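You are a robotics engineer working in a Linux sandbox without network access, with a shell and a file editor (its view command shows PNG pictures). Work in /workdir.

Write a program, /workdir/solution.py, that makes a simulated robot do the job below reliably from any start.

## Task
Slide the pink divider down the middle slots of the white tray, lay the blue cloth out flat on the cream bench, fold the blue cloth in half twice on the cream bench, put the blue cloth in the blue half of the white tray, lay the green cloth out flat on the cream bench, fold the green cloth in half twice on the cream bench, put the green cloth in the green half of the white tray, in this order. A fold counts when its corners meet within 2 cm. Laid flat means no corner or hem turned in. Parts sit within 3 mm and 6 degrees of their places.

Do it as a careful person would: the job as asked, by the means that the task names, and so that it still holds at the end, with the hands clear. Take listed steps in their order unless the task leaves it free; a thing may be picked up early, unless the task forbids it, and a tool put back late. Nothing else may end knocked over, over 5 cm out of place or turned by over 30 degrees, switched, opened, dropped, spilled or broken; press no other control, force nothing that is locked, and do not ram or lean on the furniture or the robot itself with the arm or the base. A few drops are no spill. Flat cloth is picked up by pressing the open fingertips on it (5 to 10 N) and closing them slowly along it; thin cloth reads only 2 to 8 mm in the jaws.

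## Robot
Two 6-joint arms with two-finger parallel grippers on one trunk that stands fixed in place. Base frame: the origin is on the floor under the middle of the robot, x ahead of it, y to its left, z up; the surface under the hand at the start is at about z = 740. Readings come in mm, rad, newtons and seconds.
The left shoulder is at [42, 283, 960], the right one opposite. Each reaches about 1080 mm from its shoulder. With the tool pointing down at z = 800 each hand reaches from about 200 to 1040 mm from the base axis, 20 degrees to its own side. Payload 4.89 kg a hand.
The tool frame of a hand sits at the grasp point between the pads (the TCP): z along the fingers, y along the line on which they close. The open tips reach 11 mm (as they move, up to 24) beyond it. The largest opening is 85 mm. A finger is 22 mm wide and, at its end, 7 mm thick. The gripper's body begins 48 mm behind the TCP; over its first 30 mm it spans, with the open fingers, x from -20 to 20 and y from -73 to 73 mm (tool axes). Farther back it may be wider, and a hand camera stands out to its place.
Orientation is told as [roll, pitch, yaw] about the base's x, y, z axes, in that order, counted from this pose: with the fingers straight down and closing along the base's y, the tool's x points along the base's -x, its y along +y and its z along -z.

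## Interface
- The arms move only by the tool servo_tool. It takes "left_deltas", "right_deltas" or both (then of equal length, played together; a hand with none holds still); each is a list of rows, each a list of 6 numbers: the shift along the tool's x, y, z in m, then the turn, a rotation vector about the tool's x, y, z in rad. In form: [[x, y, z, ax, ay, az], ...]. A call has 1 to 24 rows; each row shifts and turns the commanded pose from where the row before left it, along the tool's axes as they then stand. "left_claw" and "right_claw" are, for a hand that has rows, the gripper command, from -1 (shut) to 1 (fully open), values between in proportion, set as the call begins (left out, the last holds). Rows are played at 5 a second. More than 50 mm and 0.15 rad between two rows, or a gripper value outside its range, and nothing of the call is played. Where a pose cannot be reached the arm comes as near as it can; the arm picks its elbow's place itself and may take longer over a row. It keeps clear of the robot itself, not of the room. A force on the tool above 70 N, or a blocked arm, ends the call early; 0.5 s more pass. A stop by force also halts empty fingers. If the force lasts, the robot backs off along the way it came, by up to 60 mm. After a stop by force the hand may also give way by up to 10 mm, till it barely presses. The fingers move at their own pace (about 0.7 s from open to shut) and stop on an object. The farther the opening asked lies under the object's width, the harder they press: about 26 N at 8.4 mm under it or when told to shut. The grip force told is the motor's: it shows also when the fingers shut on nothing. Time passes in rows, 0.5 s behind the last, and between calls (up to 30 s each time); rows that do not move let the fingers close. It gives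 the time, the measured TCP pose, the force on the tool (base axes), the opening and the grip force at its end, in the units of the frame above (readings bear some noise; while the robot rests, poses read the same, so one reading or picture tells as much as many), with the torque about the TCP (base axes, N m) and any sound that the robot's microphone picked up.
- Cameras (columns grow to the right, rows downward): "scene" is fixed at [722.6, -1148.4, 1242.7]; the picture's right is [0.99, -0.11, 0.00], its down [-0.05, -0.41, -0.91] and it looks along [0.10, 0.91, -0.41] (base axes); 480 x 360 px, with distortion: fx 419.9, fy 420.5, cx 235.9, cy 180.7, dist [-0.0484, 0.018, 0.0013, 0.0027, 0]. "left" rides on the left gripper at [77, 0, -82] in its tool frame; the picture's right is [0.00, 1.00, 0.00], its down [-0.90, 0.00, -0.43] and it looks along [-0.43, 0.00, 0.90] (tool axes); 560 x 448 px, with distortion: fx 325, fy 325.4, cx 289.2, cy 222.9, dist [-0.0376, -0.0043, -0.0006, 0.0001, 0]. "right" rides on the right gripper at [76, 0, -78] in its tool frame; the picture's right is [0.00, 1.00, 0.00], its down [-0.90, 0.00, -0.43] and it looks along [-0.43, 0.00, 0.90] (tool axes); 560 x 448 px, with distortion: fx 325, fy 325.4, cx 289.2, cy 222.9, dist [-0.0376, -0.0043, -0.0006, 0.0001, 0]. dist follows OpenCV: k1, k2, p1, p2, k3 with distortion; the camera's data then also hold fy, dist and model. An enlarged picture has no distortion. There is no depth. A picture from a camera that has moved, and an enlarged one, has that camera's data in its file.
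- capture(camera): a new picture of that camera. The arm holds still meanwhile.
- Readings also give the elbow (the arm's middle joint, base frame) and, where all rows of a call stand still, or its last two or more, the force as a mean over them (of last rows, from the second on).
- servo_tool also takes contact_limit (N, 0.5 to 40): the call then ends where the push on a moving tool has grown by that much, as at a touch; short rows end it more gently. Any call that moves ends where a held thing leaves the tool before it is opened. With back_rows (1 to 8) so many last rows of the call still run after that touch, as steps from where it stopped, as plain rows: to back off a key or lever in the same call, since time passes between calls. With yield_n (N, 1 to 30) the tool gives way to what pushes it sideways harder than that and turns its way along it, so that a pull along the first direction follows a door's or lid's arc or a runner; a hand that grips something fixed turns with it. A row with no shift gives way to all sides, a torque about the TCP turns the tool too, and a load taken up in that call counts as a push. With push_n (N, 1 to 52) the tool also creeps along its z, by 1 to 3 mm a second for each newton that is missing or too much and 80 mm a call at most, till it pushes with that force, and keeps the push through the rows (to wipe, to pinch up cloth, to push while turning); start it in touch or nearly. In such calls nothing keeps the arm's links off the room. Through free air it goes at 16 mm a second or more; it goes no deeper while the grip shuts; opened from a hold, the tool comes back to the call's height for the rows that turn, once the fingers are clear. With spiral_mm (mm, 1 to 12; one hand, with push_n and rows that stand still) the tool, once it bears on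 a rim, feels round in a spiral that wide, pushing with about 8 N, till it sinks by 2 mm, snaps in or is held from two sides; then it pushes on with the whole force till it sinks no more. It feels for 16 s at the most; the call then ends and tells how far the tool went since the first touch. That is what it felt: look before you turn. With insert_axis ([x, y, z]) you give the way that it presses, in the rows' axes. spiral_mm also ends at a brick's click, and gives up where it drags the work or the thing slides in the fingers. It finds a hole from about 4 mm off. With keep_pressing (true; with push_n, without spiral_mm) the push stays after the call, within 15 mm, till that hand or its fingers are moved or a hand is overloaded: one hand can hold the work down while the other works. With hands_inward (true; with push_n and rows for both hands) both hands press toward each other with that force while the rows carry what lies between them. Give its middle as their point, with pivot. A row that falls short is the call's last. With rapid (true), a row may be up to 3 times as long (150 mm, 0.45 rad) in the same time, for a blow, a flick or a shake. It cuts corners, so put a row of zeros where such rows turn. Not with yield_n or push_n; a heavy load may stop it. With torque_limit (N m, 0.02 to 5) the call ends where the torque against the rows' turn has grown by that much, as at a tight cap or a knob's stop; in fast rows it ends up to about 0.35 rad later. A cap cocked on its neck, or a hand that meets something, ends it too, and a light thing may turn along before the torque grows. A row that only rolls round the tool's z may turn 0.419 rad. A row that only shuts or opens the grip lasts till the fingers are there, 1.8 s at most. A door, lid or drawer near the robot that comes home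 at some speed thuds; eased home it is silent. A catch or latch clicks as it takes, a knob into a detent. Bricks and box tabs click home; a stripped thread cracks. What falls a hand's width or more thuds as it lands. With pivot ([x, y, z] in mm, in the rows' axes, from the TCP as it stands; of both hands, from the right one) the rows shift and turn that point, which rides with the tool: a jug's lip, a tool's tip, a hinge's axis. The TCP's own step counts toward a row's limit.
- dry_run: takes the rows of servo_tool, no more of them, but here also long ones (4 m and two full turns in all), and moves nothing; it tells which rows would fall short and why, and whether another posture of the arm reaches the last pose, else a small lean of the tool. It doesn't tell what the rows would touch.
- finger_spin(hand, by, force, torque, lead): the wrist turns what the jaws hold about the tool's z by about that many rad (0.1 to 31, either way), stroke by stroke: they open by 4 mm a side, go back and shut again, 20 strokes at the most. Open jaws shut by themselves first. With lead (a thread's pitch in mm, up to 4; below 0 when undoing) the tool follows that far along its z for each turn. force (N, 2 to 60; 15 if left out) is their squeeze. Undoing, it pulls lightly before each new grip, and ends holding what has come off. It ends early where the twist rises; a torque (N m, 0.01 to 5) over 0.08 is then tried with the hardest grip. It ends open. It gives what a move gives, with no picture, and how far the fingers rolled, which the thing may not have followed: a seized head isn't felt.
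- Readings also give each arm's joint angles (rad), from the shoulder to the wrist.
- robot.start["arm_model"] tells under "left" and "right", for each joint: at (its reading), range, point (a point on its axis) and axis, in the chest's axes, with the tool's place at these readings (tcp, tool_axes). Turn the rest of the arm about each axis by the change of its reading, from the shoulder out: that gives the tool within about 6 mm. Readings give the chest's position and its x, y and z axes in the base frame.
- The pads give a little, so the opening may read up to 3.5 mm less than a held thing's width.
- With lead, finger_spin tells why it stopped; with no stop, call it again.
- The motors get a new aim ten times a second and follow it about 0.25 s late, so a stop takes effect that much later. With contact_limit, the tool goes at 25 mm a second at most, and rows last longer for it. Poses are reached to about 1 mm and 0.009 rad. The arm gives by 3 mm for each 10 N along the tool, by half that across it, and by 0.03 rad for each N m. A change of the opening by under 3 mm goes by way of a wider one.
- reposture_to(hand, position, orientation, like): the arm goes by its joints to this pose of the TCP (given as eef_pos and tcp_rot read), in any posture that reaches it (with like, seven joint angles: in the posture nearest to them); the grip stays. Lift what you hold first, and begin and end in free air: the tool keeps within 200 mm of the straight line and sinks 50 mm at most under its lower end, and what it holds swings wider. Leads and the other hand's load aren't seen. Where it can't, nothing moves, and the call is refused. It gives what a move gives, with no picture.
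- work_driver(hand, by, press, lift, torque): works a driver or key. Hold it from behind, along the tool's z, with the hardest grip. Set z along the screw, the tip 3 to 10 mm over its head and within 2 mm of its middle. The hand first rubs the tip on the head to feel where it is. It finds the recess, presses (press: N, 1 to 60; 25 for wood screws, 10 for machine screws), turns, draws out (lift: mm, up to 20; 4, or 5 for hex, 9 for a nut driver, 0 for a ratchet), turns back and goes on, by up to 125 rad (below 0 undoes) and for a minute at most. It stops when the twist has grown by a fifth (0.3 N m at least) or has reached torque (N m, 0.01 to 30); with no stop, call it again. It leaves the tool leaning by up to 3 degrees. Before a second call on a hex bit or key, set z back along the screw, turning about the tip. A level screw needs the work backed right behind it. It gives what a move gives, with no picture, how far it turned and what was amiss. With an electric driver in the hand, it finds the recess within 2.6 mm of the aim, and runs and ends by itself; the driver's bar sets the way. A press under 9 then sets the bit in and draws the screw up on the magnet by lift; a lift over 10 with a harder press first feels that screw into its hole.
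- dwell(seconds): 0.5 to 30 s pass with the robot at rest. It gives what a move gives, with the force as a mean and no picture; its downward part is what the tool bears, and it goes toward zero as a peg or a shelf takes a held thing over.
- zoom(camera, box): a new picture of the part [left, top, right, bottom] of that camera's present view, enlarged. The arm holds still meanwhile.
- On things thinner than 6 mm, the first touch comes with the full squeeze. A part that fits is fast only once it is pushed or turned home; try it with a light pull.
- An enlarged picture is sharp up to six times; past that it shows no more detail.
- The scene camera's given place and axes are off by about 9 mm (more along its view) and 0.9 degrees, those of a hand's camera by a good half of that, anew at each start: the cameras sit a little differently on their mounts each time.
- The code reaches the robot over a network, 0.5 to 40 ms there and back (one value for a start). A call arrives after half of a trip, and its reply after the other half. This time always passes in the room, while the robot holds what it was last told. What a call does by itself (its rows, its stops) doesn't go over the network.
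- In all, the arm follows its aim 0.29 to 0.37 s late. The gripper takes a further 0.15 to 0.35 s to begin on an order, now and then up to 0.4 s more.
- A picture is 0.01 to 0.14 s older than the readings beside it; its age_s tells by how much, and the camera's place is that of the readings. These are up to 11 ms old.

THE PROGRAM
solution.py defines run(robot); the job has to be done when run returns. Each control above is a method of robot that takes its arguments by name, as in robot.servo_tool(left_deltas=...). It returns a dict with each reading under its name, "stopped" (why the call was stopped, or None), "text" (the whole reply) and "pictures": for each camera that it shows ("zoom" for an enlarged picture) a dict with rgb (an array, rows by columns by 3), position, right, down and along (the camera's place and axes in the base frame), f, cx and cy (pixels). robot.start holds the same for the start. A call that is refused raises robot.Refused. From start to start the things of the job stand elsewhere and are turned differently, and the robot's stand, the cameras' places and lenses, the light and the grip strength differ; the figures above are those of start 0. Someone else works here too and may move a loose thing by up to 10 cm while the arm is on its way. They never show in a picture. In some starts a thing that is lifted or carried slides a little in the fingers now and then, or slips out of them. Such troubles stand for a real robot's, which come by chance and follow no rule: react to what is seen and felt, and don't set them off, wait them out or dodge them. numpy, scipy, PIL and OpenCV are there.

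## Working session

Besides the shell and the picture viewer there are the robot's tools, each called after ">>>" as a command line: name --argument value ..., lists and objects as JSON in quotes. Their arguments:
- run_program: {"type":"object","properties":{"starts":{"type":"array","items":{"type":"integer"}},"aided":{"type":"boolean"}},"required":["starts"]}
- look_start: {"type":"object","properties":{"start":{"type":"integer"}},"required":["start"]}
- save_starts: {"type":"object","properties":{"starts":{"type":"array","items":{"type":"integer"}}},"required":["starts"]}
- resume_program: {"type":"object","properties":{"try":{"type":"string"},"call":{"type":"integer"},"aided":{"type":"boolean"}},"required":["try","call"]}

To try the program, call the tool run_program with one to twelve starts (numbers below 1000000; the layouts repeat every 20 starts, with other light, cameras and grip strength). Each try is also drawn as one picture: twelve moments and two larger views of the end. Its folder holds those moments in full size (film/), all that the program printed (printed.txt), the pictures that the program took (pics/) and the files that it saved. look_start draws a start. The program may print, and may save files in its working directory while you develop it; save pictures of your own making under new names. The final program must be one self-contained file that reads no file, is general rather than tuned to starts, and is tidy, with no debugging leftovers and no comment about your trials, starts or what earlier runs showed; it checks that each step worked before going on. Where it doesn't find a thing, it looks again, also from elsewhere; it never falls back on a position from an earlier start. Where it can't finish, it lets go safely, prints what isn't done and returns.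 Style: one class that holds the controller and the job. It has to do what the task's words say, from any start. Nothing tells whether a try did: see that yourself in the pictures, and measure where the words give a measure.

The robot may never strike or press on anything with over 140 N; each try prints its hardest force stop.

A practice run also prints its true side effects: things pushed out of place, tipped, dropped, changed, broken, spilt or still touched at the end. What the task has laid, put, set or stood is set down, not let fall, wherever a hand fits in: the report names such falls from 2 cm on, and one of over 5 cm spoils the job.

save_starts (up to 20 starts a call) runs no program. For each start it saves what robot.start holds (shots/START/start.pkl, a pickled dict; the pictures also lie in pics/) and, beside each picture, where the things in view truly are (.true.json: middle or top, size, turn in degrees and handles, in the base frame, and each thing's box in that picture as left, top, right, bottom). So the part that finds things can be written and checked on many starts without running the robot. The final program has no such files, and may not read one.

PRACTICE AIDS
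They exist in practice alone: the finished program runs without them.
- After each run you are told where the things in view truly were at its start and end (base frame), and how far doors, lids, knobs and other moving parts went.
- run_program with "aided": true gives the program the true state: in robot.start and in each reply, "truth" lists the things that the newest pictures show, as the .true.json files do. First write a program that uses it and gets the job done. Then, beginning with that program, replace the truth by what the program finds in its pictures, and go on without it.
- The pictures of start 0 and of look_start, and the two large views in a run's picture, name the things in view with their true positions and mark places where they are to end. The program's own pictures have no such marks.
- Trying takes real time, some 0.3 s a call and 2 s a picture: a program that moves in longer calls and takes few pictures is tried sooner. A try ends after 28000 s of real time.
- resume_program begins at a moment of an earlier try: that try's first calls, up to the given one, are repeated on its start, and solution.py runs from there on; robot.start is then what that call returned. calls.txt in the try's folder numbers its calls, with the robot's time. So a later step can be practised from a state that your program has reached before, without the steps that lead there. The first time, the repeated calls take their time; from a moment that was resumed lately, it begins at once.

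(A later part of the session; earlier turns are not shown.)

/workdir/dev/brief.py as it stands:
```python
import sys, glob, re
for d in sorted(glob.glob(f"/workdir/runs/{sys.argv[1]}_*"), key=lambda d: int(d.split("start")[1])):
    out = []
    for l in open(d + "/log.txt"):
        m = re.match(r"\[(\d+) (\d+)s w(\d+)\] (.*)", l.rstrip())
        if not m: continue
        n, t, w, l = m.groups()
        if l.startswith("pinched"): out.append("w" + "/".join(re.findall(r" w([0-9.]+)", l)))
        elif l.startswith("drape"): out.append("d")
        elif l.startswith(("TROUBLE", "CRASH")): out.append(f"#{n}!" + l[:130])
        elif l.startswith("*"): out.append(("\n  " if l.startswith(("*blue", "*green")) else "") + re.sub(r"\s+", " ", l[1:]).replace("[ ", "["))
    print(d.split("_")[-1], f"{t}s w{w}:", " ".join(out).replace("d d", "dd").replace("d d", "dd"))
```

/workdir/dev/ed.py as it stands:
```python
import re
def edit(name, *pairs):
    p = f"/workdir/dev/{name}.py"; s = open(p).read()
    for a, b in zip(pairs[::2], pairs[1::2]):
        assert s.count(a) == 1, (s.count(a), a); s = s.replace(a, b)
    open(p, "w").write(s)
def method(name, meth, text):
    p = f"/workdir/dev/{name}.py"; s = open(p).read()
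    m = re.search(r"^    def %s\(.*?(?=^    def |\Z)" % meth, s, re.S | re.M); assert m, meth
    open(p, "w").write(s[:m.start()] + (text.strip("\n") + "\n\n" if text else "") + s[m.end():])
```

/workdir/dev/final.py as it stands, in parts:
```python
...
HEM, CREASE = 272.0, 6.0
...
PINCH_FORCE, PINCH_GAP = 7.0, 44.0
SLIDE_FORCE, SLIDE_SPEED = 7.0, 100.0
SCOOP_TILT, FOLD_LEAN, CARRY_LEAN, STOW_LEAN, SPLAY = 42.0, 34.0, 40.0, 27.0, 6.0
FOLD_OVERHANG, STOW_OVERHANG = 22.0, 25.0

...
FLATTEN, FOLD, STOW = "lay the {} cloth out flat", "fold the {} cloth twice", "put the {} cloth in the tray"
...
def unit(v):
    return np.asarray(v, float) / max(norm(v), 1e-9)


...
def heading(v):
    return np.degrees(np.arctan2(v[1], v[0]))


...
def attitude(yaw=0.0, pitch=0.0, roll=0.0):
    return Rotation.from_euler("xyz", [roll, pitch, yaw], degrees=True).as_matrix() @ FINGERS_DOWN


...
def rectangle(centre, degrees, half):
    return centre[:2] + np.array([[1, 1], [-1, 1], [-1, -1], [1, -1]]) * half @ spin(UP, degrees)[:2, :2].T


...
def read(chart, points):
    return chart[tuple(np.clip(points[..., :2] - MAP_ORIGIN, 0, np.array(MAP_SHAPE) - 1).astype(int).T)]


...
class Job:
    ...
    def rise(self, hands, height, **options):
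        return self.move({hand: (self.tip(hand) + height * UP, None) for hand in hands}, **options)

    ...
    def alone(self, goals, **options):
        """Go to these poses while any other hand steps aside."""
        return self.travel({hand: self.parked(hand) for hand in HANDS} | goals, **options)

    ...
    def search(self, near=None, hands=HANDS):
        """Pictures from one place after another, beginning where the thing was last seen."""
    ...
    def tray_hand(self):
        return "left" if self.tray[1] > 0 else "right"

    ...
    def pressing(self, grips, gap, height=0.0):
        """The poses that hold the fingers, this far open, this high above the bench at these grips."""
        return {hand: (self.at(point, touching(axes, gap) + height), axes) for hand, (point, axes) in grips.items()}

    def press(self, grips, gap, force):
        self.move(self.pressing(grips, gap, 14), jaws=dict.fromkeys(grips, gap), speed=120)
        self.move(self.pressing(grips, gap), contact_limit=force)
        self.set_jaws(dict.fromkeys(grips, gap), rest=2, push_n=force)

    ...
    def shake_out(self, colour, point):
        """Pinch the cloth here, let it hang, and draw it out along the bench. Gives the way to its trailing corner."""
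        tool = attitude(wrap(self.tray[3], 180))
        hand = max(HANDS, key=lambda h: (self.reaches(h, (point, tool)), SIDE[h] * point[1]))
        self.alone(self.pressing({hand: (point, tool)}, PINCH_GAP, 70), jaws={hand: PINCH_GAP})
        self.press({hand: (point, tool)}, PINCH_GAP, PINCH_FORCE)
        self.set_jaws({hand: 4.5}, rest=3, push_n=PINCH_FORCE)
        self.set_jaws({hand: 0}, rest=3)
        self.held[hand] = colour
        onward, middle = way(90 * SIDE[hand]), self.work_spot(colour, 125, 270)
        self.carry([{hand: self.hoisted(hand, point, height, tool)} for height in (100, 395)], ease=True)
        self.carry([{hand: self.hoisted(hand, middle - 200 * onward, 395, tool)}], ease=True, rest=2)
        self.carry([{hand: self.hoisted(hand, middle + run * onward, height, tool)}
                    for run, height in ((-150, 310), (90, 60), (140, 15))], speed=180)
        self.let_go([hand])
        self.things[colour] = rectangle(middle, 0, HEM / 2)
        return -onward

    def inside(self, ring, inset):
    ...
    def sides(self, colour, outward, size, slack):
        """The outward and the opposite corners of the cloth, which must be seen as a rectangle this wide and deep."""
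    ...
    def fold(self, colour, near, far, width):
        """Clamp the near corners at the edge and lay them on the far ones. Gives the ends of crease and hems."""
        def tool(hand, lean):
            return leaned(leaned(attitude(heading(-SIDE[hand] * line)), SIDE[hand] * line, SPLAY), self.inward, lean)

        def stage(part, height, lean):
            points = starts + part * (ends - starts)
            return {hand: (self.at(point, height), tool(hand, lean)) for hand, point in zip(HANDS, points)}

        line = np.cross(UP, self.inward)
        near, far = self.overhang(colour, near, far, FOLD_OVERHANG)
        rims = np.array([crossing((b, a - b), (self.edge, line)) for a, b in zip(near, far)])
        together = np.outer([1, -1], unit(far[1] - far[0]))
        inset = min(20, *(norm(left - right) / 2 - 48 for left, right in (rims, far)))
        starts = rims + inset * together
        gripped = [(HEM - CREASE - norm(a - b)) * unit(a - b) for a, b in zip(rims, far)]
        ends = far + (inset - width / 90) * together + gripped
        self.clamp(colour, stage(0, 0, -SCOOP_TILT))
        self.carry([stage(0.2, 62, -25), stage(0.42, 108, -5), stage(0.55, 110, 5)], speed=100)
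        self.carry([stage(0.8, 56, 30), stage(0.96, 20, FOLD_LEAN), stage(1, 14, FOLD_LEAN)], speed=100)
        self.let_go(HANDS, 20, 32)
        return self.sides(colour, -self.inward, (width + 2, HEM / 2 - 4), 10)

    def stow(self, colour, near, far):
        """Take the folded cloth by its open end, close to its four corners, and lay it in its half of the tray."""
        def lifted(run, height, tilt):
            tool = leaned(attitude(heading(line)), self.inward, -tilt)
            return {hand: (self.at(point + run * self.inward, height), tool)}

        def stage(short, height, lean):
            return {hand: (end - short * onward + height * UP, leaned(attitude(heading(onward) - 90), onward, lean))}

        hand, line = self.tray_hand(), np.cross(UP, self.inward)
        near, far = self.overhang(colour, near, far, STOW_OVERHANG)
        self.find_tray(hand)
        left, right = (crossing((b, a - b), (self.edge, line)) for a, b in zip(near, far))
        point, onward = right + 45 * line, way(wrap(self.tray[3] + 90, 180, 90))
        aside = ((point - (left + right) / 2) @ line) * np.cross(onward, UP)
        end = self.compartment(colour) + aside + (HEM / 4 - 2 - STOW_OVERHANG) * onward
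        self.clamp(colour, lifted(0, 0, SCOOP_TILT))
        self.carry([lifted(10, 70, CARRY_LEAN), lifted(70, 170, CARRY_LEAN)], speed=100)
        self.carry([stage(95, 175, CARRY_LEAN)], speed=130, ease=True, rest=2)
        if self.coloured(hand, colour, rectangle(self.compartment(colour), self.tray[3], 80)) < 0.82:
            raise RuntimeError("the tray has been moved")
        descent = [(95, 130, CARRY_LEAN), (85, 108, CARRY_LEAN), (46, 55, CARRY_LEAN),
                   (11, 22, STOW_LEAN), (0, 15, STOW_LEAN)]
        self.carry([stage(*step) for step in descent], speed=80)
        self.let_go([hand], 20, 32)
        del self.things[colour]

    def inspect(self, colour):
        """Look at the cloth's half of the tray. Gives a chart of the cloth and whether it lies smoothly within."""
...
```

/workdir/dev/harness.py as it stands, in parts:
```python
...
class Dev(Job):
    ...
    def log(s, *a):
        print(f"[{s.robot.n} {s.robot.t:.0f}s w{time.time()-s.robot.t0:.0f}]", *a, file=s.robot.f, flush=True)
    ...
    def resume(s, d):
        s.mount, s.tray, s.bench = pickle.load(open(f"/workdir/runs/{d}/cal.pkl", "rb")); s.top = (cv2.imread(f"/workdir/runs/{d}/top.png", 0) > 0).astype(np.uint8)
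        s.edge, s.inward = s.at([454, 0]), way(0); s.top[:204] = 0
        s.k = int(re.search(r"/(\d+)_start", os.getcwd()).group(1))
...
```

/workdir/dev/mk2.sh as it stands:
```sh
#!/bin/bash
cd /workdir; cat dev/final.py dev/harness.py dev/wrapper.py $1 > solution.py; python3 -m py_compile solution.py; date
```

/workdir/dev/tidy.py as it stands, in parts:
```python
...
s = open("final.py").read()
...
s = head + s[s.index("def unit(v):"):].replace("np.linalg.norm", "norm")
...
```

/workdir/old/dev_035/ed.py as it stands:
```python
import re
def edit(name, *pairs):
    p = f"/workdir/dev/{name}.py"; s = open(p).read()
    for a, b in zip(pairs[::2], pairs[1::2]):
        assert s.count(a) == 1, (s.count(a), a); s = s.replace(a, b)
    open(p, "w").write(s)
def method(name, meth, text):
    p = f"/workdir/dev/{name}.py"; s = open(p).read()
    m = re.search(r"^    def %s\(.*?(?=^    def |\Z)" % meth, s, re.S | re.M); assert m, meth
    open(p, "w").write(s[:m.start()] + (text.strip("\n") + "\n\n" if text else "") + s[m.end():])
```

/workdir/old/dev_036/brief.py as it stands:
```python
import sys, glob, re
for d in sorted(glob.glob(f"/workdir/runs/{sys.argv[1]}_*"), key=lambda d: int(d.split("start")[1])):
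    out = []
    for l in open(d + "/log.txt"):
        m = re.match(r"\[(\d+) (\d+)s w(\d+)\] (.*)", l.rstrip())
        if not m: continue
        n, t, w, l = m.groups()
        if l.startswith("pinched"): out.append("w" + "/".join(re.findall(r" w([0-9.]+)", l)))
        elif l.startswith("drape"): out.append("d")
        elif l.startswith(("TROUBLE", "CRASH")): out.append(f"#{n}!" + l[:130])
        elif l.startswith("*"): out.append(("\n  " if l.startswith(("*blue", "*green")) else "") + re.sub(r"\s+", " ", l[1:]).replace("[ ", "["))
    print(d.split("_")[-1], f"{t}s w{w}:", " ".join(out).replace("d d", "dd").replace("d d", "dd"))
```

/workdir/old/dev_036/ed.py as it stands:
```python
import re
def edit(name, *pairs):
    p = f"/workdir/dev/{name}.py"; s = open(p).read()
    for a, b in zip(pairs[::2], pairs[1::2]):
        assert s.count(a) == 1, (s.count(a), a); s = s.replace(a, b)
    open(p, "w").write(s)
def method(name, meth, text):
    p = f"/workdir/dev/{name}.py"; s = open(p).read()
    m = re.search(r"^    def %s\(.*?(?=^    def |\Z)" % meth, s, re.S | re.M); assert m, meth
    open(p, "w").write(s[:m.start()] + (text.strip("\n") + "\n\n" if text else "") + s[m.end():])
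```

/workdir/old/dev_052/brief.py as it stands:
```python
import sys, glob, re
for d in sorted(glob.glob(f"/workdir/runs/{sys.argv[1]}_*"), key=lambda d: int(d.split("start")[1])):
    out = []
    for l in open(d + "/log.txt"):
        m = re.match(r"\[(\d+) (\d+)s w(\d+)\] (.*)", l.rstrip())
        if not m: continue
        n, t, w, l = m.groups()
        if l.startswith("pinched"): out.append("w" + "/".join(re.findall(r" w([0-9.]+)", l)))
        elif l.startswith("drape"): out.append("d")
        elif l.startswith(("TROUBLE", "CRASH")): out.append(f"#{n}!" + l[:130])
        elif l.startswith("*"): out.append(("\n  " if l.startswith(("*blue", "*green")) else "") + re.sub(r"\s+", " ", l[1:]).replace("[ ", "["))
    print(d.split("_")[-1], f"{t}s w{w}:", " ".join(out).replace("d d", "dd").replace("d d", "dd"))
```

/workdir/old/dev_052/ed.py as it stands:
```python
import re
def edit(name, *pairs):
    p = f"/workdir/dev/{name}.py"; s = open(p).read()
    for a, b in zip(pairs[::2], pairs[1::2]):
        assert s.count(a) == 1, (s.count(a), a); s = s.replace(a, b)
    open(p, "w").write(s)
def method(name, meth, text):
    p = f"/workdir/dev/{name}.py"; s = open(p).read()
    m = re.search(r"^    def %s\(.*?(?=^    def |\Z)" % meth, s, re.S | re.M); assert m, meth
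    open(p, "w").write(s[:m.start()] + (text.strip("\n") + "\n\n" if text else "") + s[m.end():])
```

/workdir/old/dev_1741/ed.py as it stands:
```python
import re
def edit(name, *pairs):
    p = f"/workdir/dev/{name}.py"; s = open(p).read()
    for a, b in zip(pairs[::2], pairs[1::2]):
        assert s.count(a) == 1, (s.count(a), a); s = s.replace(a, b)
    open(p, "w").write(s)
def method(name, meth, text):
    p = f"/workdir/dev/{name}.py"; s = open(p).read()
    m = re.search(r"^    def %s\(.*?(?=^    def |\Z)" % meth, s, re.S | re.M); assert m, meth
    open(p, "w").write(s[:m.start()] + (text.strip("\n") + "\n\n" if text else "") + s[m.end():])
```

View /workdir/view/s.png

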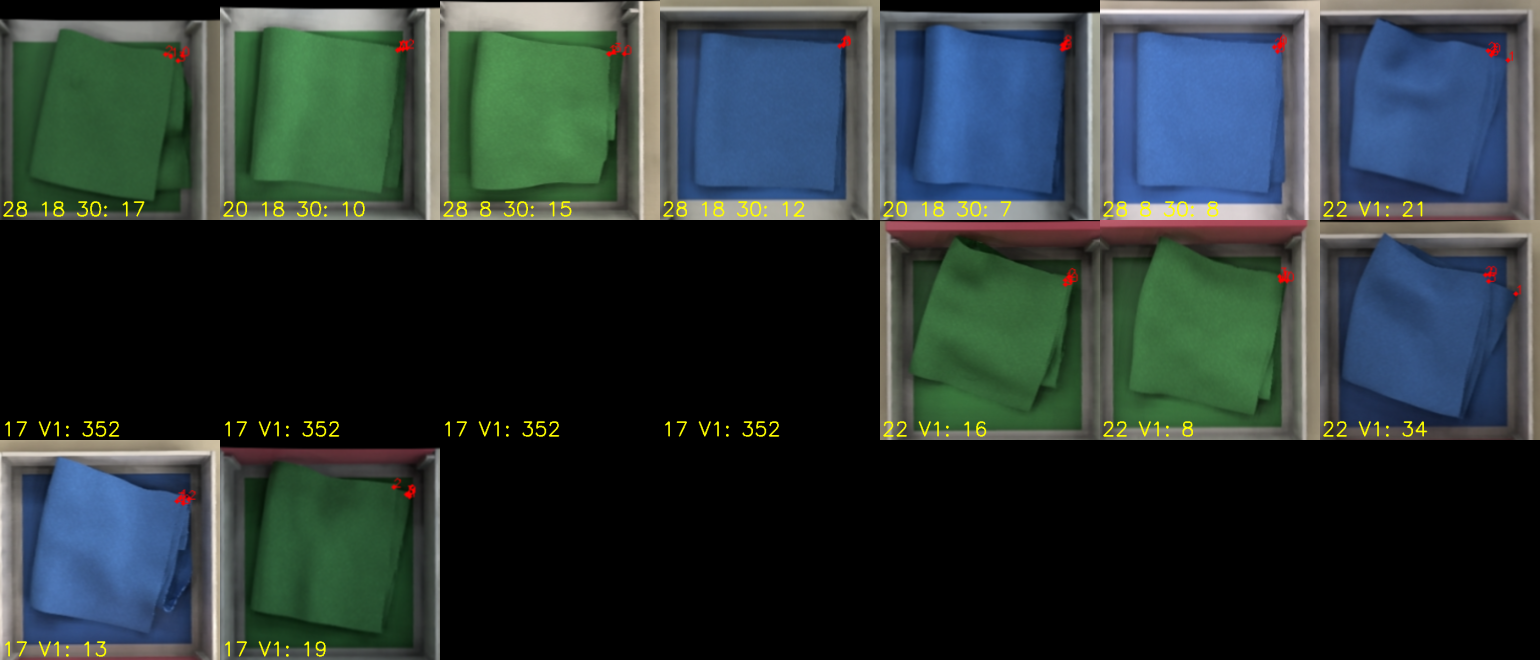

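```bash
cd /workdir/dev; python3 - <<'E'
from ed import *
edit("final","point, onward = right + 45 * line,","point, onward = right + STOW_INSET * line,","FOLD_OVERHANG, STOW_OVERHANG = 22.0, 25.0","FOLD_OVERHANG, FOLD_INSET, STOW_OVERHANG, STOW_INSET = 22.0, 20.0, 25.0, 45.0","inset = min(20, ","inset = min(FOLD_INSET, ")
E
cat > g2.py <<'E'
def main(s):
    global STOW_INSET
    d = f"053_start{s.no}" if s.no > 211 else f"052_start{s.no}"
    s.resume(d)
    m = re.search(r"edge \[(.*?)\] \[(.*?)\]", open(f"/workdir/runs/{d}/log.txt").read()); s.edge = np.array(m.group(1).split(), float); s.inward = unit(s.edge * [1, 1, 0])
    s.things["green"] = rectangle(np.array([812, 244]), 0, np.array([85, 125])); s.things["blue"] = rectangle(np.array([660, 0]), 0, 68)
    crease, hems = s.sides("blue", -s.inward, (138, 132), 10)
    STOW_INSET, pat = [(38, 0), (45, 0), (45, 1)][(s.k - 56) % 3]
    if pat:
        mid = (crease + hems).mean(0) / 2
        for c in (crease[0], crease.mean(0), crease[1], (crease[1] + hems[1]) / 2, hems[1]):
            p = mid + 0.86 * (c - mid); g = {"right": (p, attitude())}
            s.alone(s.pressing(g, 0, 60), jaws={"right": 0}); s.press(g, 0, 10); s.rise(["right"], 60)
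        crease, hems = s.sides("blue", -s.inward, (138, 132), 14)
    s.stow("blue", hems[::-1], crease[::-1]); s.inspect("blue")
E
./mk2.sh dev/g2.py
```

```text
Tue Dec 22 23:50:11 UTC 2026
```

>>> resume_program --try "053_start215" --call 193 --aided true

```text
start 215: the program ran to its end; ended at 346 s after 32 calls; force stops 0; side effects: none; picture: runs/056_start215/film.png
truly, at the start (base frame, mm): pink divider middle [904.0, -150.0, 769.0], turned -108.0 degrees; blue cloth middle [591.0, 192.0, 758.0], its own corners [[541.0, 289.0, 742.0], [538.0, 195.0, 741.0], [585.0, 93.0, 741.0], [669.0, 233.0, 742.0]], 31% lying open; cream bench top [768.0, -76.0, 740.0], turned -90.0 degrees; blue half of the white tray top [582.0, -386.0, 743.0], turned -90.0 degrees; green cloth middle [808.0, 244.0, 755.0], its own corners [[793.0, 214.0, 745.0], [809.0, 119.0, 741.0], [855.0, 172.0, 741.0], [855.0, 356.0, 741.0]], 37% lying open; green half of the white tray top [774.0, -386.0, 743.0], turned -90.0 degrees; white cloth tray middle [678.0, -386.0, 758.0], turned -90.0 degrees
truly, at the end (base frame, mm): pink divider middle [679.0, -386.0, 769.0], turned -90.0 degrees; blue cloth middle [569.0, -386.0, 751.0], its own corners [[520.0, -313.0, 749.0], [518.0, -320.0, 748.0], [518.0, -319.0, 745.0], [513.0, -325.0, 749.0]], 26% lying open; cream bench top [768.0, -76.0, 740.0], turned -90.0 degrees; blue half of the white tray top [582.0, -385.0, 743.0], turned -90.0 degrees; green cloth middle [808.0, 244.0, 755.0], its own corners [[793.0, 214.0, 745.0], [809.0, 119.0, 741.0], [855.0, 172.0, 741.0], [855.0, 356.0, 741.0]], 37% lying open; green half of the white tray top [774.0, -385.0, 743.0], turned -90.0 degrees; white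 cloth tray middle [678.0, -385.0, 758.0], turned -90.0 degrees; orange club t-shirt middle [671.0, 648.0, 785.0], its own corners (two of the hem, then the upper outer ends) [[630.0, 577.0, 742.0], [657.0, 615.0, 741.0], [790.0, 589.0, 745.0], [702.0, 582.0, 744.0]], the middle of its top edge [697.0, 645.0, 841.0], 14% lying open; wooden stand middle [904.0, -150.0, 749.0], turned -108.0 degrees
```

>>> resume_program --try "053_start215" --call 193 --aided true

```text
start 215: the program ran to its end; ended at 347 s after 32 calls; force stops 0; side effects: none; picture: runs/057_start215/film.png
truly, at the start (base frame, mm): pink divider middle [904.0, -150.0, 769.0], turned -108.0 degrees; blue cloth middle [591.0, 192.0, 758.0], its own corners [[541.0, 289.0, 742.0], [538.0, 195.0, 741.0], [585.0, 93.0, 741.0], [669.0, 233.0, 742.0]], 31% lying open; cream bench top [768.0, -76.0, 740.0], turned -90.0 degrees; blue half of the white tray top [582.0, -386.0, 743.0], turned -90.0 degrees; green cloth middle [808.0, 244.0, 755.0], its own corners [[793.0, 214.0, 745.0], [809.0, 119.0, 741.0], [855.0, 172.0, 741.0], [855.0, 356.0, 741.0]], 37% lying open; green half of the white tray top [774.0, -386.0, 743.0], turned -90.0 degrees; white cloth tray middle [678.0, -386.0, 758.0], turned -90.0 degrees
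truly, at the end (base frame, mm): pink divider middle [679.0, -386.0, 769.0], turned -90.0 degrees; blue cloth middle [577.0, -382.0, 748.0], its own corners [[518.0, -310.0, 751.0], [516.0, -317.0, 749.0], [516.0, -318.0, 745.0], [512.0, -321.0, 750.0]], 27% lying open; cream bench top [768.0, -76.0, 740.0], turned -90.0 degrees; blue half of the white tray top [582.0, -385.0, 743.0], turned -90.0 degrees; green cloth middle [808.0, 244.0, 755.0], its own corners [[793.0, 214.0, 745.0], [809.0, 119.0, 741.0], [855.0, 172.0, 741.0], [855.0, 356.0, 741.0]], 37% lying open; green half of the white tray top [774.0, -385.0, 743.0], turned -90.0 degrees; white cloth tray middle [678.0, -385.0, 758.0], turned -90.0 degrees; orange club t-shirt middle [671.0, 648.0, 785.0], its own corners (two of the hem, then the upper outer ends) [[630.0, 577.0, 742.0], [657.0, 615.0, 741.0], [790.0, 589.0, 745.0], [702.0, 582.0, 744.0]], the middle of its top edge [697.0, 645.0, 841.0], 14% lying open; wooden stand middle [904.0, -150.0, 749.0], turned -108.0 degrees
```

>>> resume_program --try "053_start215" --call 193 --aided true

```text
start 215: the program ran to its end; ended at 383 s after 59 calls; force stops 0; side effects: none; picture: runs/058_start215/film.png
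truly, at the start (base frame, mm): pink divider middle [904.0, -150.0, 769.0], turned -108.0 degrees; blue cloth middle [591.0, 192.0, 758.0], its own corners [[541.0, 289.0, 742.0], [538.0, 195.0, 741.0], [585.0, 93.0, 741.0], [669.0, 233.0, 742.0]], 31% lying open; cream bench top [768.0, -76.0, 740.0], turned -90.0 degrees; blue half of the white tray top [582.0, -386.0, 743.0], turned -90.0 degrees; green cloth middle [808.0, 244.0, 755.0], its own corners [[793.0, 214.0, 745.0], [809.0, 119.0, 741.0], [855.0, 172.0, 741.0], [855.0, 356.0, 741.0]], 37% lying open; green half of the white tray top [774.0, -386.0, 743.0], turned -90.0 degrees; white cloth tray middle [678.0, -386.0, 758.0], turned -90.0 degrees
truly, at the end (base frame, mm): pink divider middle [679.0, -386.0, 769.0], turned -90.0 degrees; blue cloth middle [579.0, -387.0, 747.0], its own corners [[519.0, -318.0, 751.0], [517.0, -321.0, 750.0], [517.0, -323.0, 745.0], [514.0, -327.0, 750.0]], 27% lying open; cream bench top [768.0, -76.0, 740.0], turned -90.0 degrees; blue half of the white tray top [582.0, -385.0, 743.0], turned -90.0 degrees; green cloth middle [808.0, 244.0, 755.0], its own corners [[793.0, 214.0, 745.0], [809.0, 119.0, 741.0], [855.0, 172.0, 741.0], [855.0, 356.0, 741.0]], 37% lying open; green half of the white tray top [774.0, -385.0, 743.0], turned -90.0 degrees; white cloth tray middle [678.0, -385.0, 758.0], turned -90.0 degrees; orange club t-shirt middle [671.0, 648.0, 785.0], its own corners (two of the hem, then the upper outer ends) [[630.0, 577.0, 742.0], [657.0, 615.0, 741.0], [790.0, 589.0, 745.0], [702.0, 582.0, 744.0]], the middle of its top edge [697.0, 645.0, 841.0], 14% lying open; wooden stand middle [904.0, -150.0, 749.0], turned -108.0 degrees
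```

```bash
cd /workdir/dev; for b in 056 057 058; do python3 brief.py $b; grep TRUE ../runs/${b}_*/log.txt | cut -c1-112; done; python3 trays.py '05[678]_*' 3 240
```

```text
start215 346s w135: m2 12 w3.4 m2 14 seen 1.0 0 True
[2 292s w2]   TRUE look [[735, 61, 746], [725, 65, 744], [725, 64, 741], [726, 66, 746]] 0.27 763.0 [11.   3.2  
[12 312s w39]   TRUE look [[432, -65, 746], [443, -68, 745], [442, -69, 741], [441, -69, 746]] 0.27 762.0 [11.4 
[26 337s w118]   TRUE  [[518, -335, 784], [516, -338, 771], [517, -332, 765], [513, -339, 776]] 0.24 784.0 [13.5
[32 346s w135]   TRUE look [[520, -313, 749], [518, -320, 748], [518, -319, 745], [513, -325, 749]] 0.26 769.0 [
start215 347s w147: m2 12 w3.2 m2 13 seen 1.0 0 True
[2 292s w2]   TRUE look [[735, 61, 746], [725, 65, 744], [725, 64, 741], [726, 66, 746]] 0.27 763.0 [11.   3.2  
[12 312s w50]   TRUE look [[431, -65, 746], [442, -69, 745], [442, -69, 741], [441, -69, 746]] 0.27 762.0 [11.7 
[26 337s w126]   TRUE  [[520, -335, 786], [516, -338, 773], [516, -336, 770], [513, -338, 778]] 0.23 786.0 [13.9
[32 347s w147]   TRUE look [[518, -310, 751], [516, -317, 749], [516, -318, 745], [512, -321, 750]] 0.27 766.0 [
start215 383s w221: m2 12 m2 12 w3.2 m2 10 seen 1.0 0 True
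[2 292s w2]   TRUE look [[735, 61, 746], [725, 65, 744], [725, 64, 741], [726, 66, 746]] 0.27 763.0 [11.   3.2  
[29 328s w73]   TRUE look [[737, 60, 746], [727, 65, 745], [727, 64, 741], [728, 64, 746]] 0.27 753.0 [11.2  4.1
[39 348s w121]   TRUE look [[434, -67, 746], [444, -71, 745], [443, -71, 741], [442, -69, 746]] 0.28 753.0 [10.8
[53 372s w202]   TRUE  [[520, -343, 782], [517, -340, 772], [517, -340, 767], [516, -345, 777]] 0.24 782.0 [10.9
[59 383s w221]   TRUE look [[519, -318, 751], [517, -321, 750], [517, -323, 745], [514, -327, 750]] 0.27 758.0 [Traceback (most recent call last):
  File "/workdir/dev/trays.py", line 12, in <module>
    p=P[int(m.group(1))]; view=j.plan_view(p,6)[:,:,::-1].copy(); t=p["truth"].get(col+" cloth"); D=""
                                                                                   ^^^
NameError: name 'col' is not defined
```

View /workdir/view/s.png

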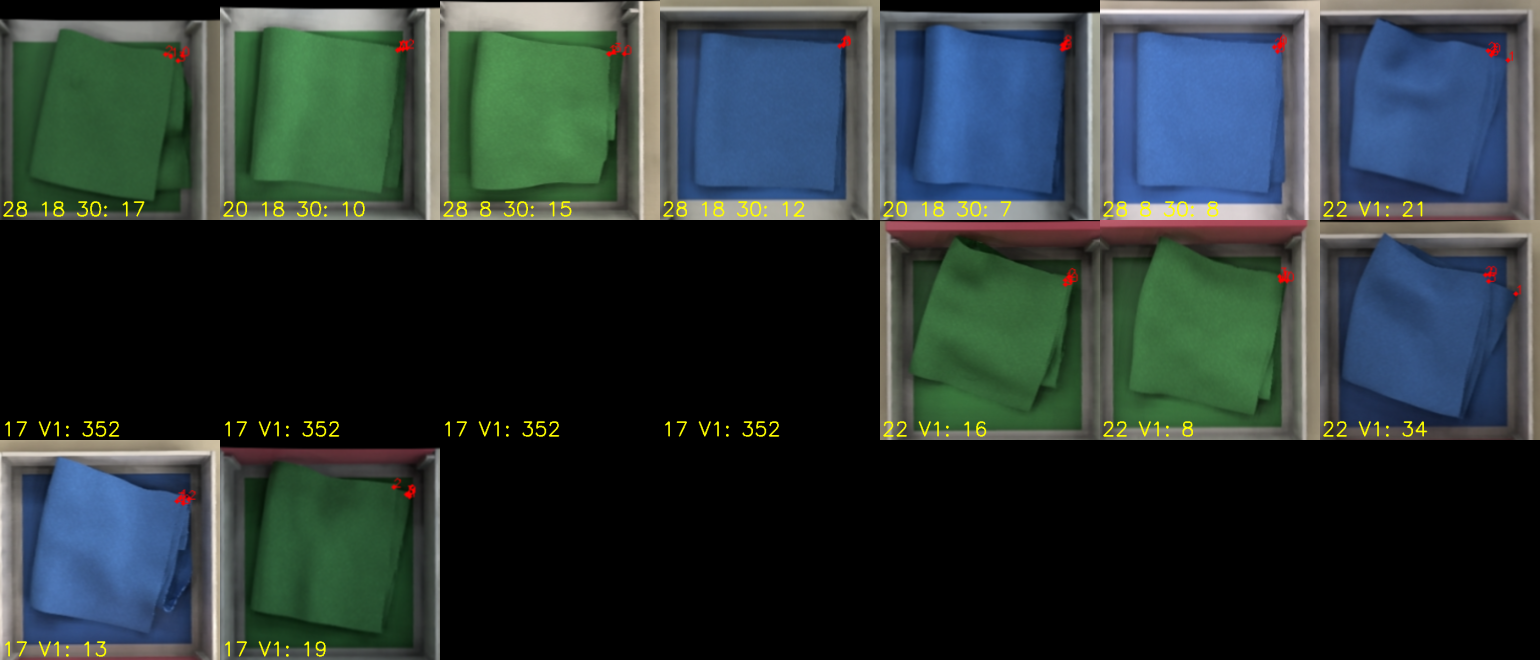

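```bash
cd /workdir/dev; python3 - <<'E'
from ed import *
edit("final",
'''    def stow(self, colour, near, far):''','''    def press_creases(self, colour, crease, hems):
        """Press along both creases with the fingertips, so that the cloth keeps its shape. Gives what fold gives."""
        hand, middle = self.tray_hand(), (crease + hems).mean(0) / 2
        for point in (crease[0], crease.mean(0), crease[1], (crease[1] + hems[1]) / 2, hems[1]):
            grips = {hand: (middle + 0.86 * (point - middle), attitude(heading(self.inward)))}
            self.alone(self.pressing(grips, 0, 75), jaws={hand: 0})
            self.press(grips, 0, CREASE_FORCE)
            self.rise([hand], 60)
        return self.sides(colour, -self.inward, (HEM / 2 + 2, HEM / 2 - 2), 10)

    def stow(self, colour, near, far):''',
'''HEM / 2)
                self.done.add(FOLD''','''HEM / 2)
                crease, hems = self.press_creases(colour, crease, hems)
                self.done.add(FOLD''',
"SLIDE_FORCE, SLIDE_SPEED = 7.0, 100.0\n","SLIDE_FORCE, SLIDE_SPEED, CREASE_FORCE = 7.0, 100.0, 10.0\n")
E
./mk2.sh; cp final.py ../old/final_059.py
```

```text
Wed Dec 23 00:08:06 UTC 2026
```

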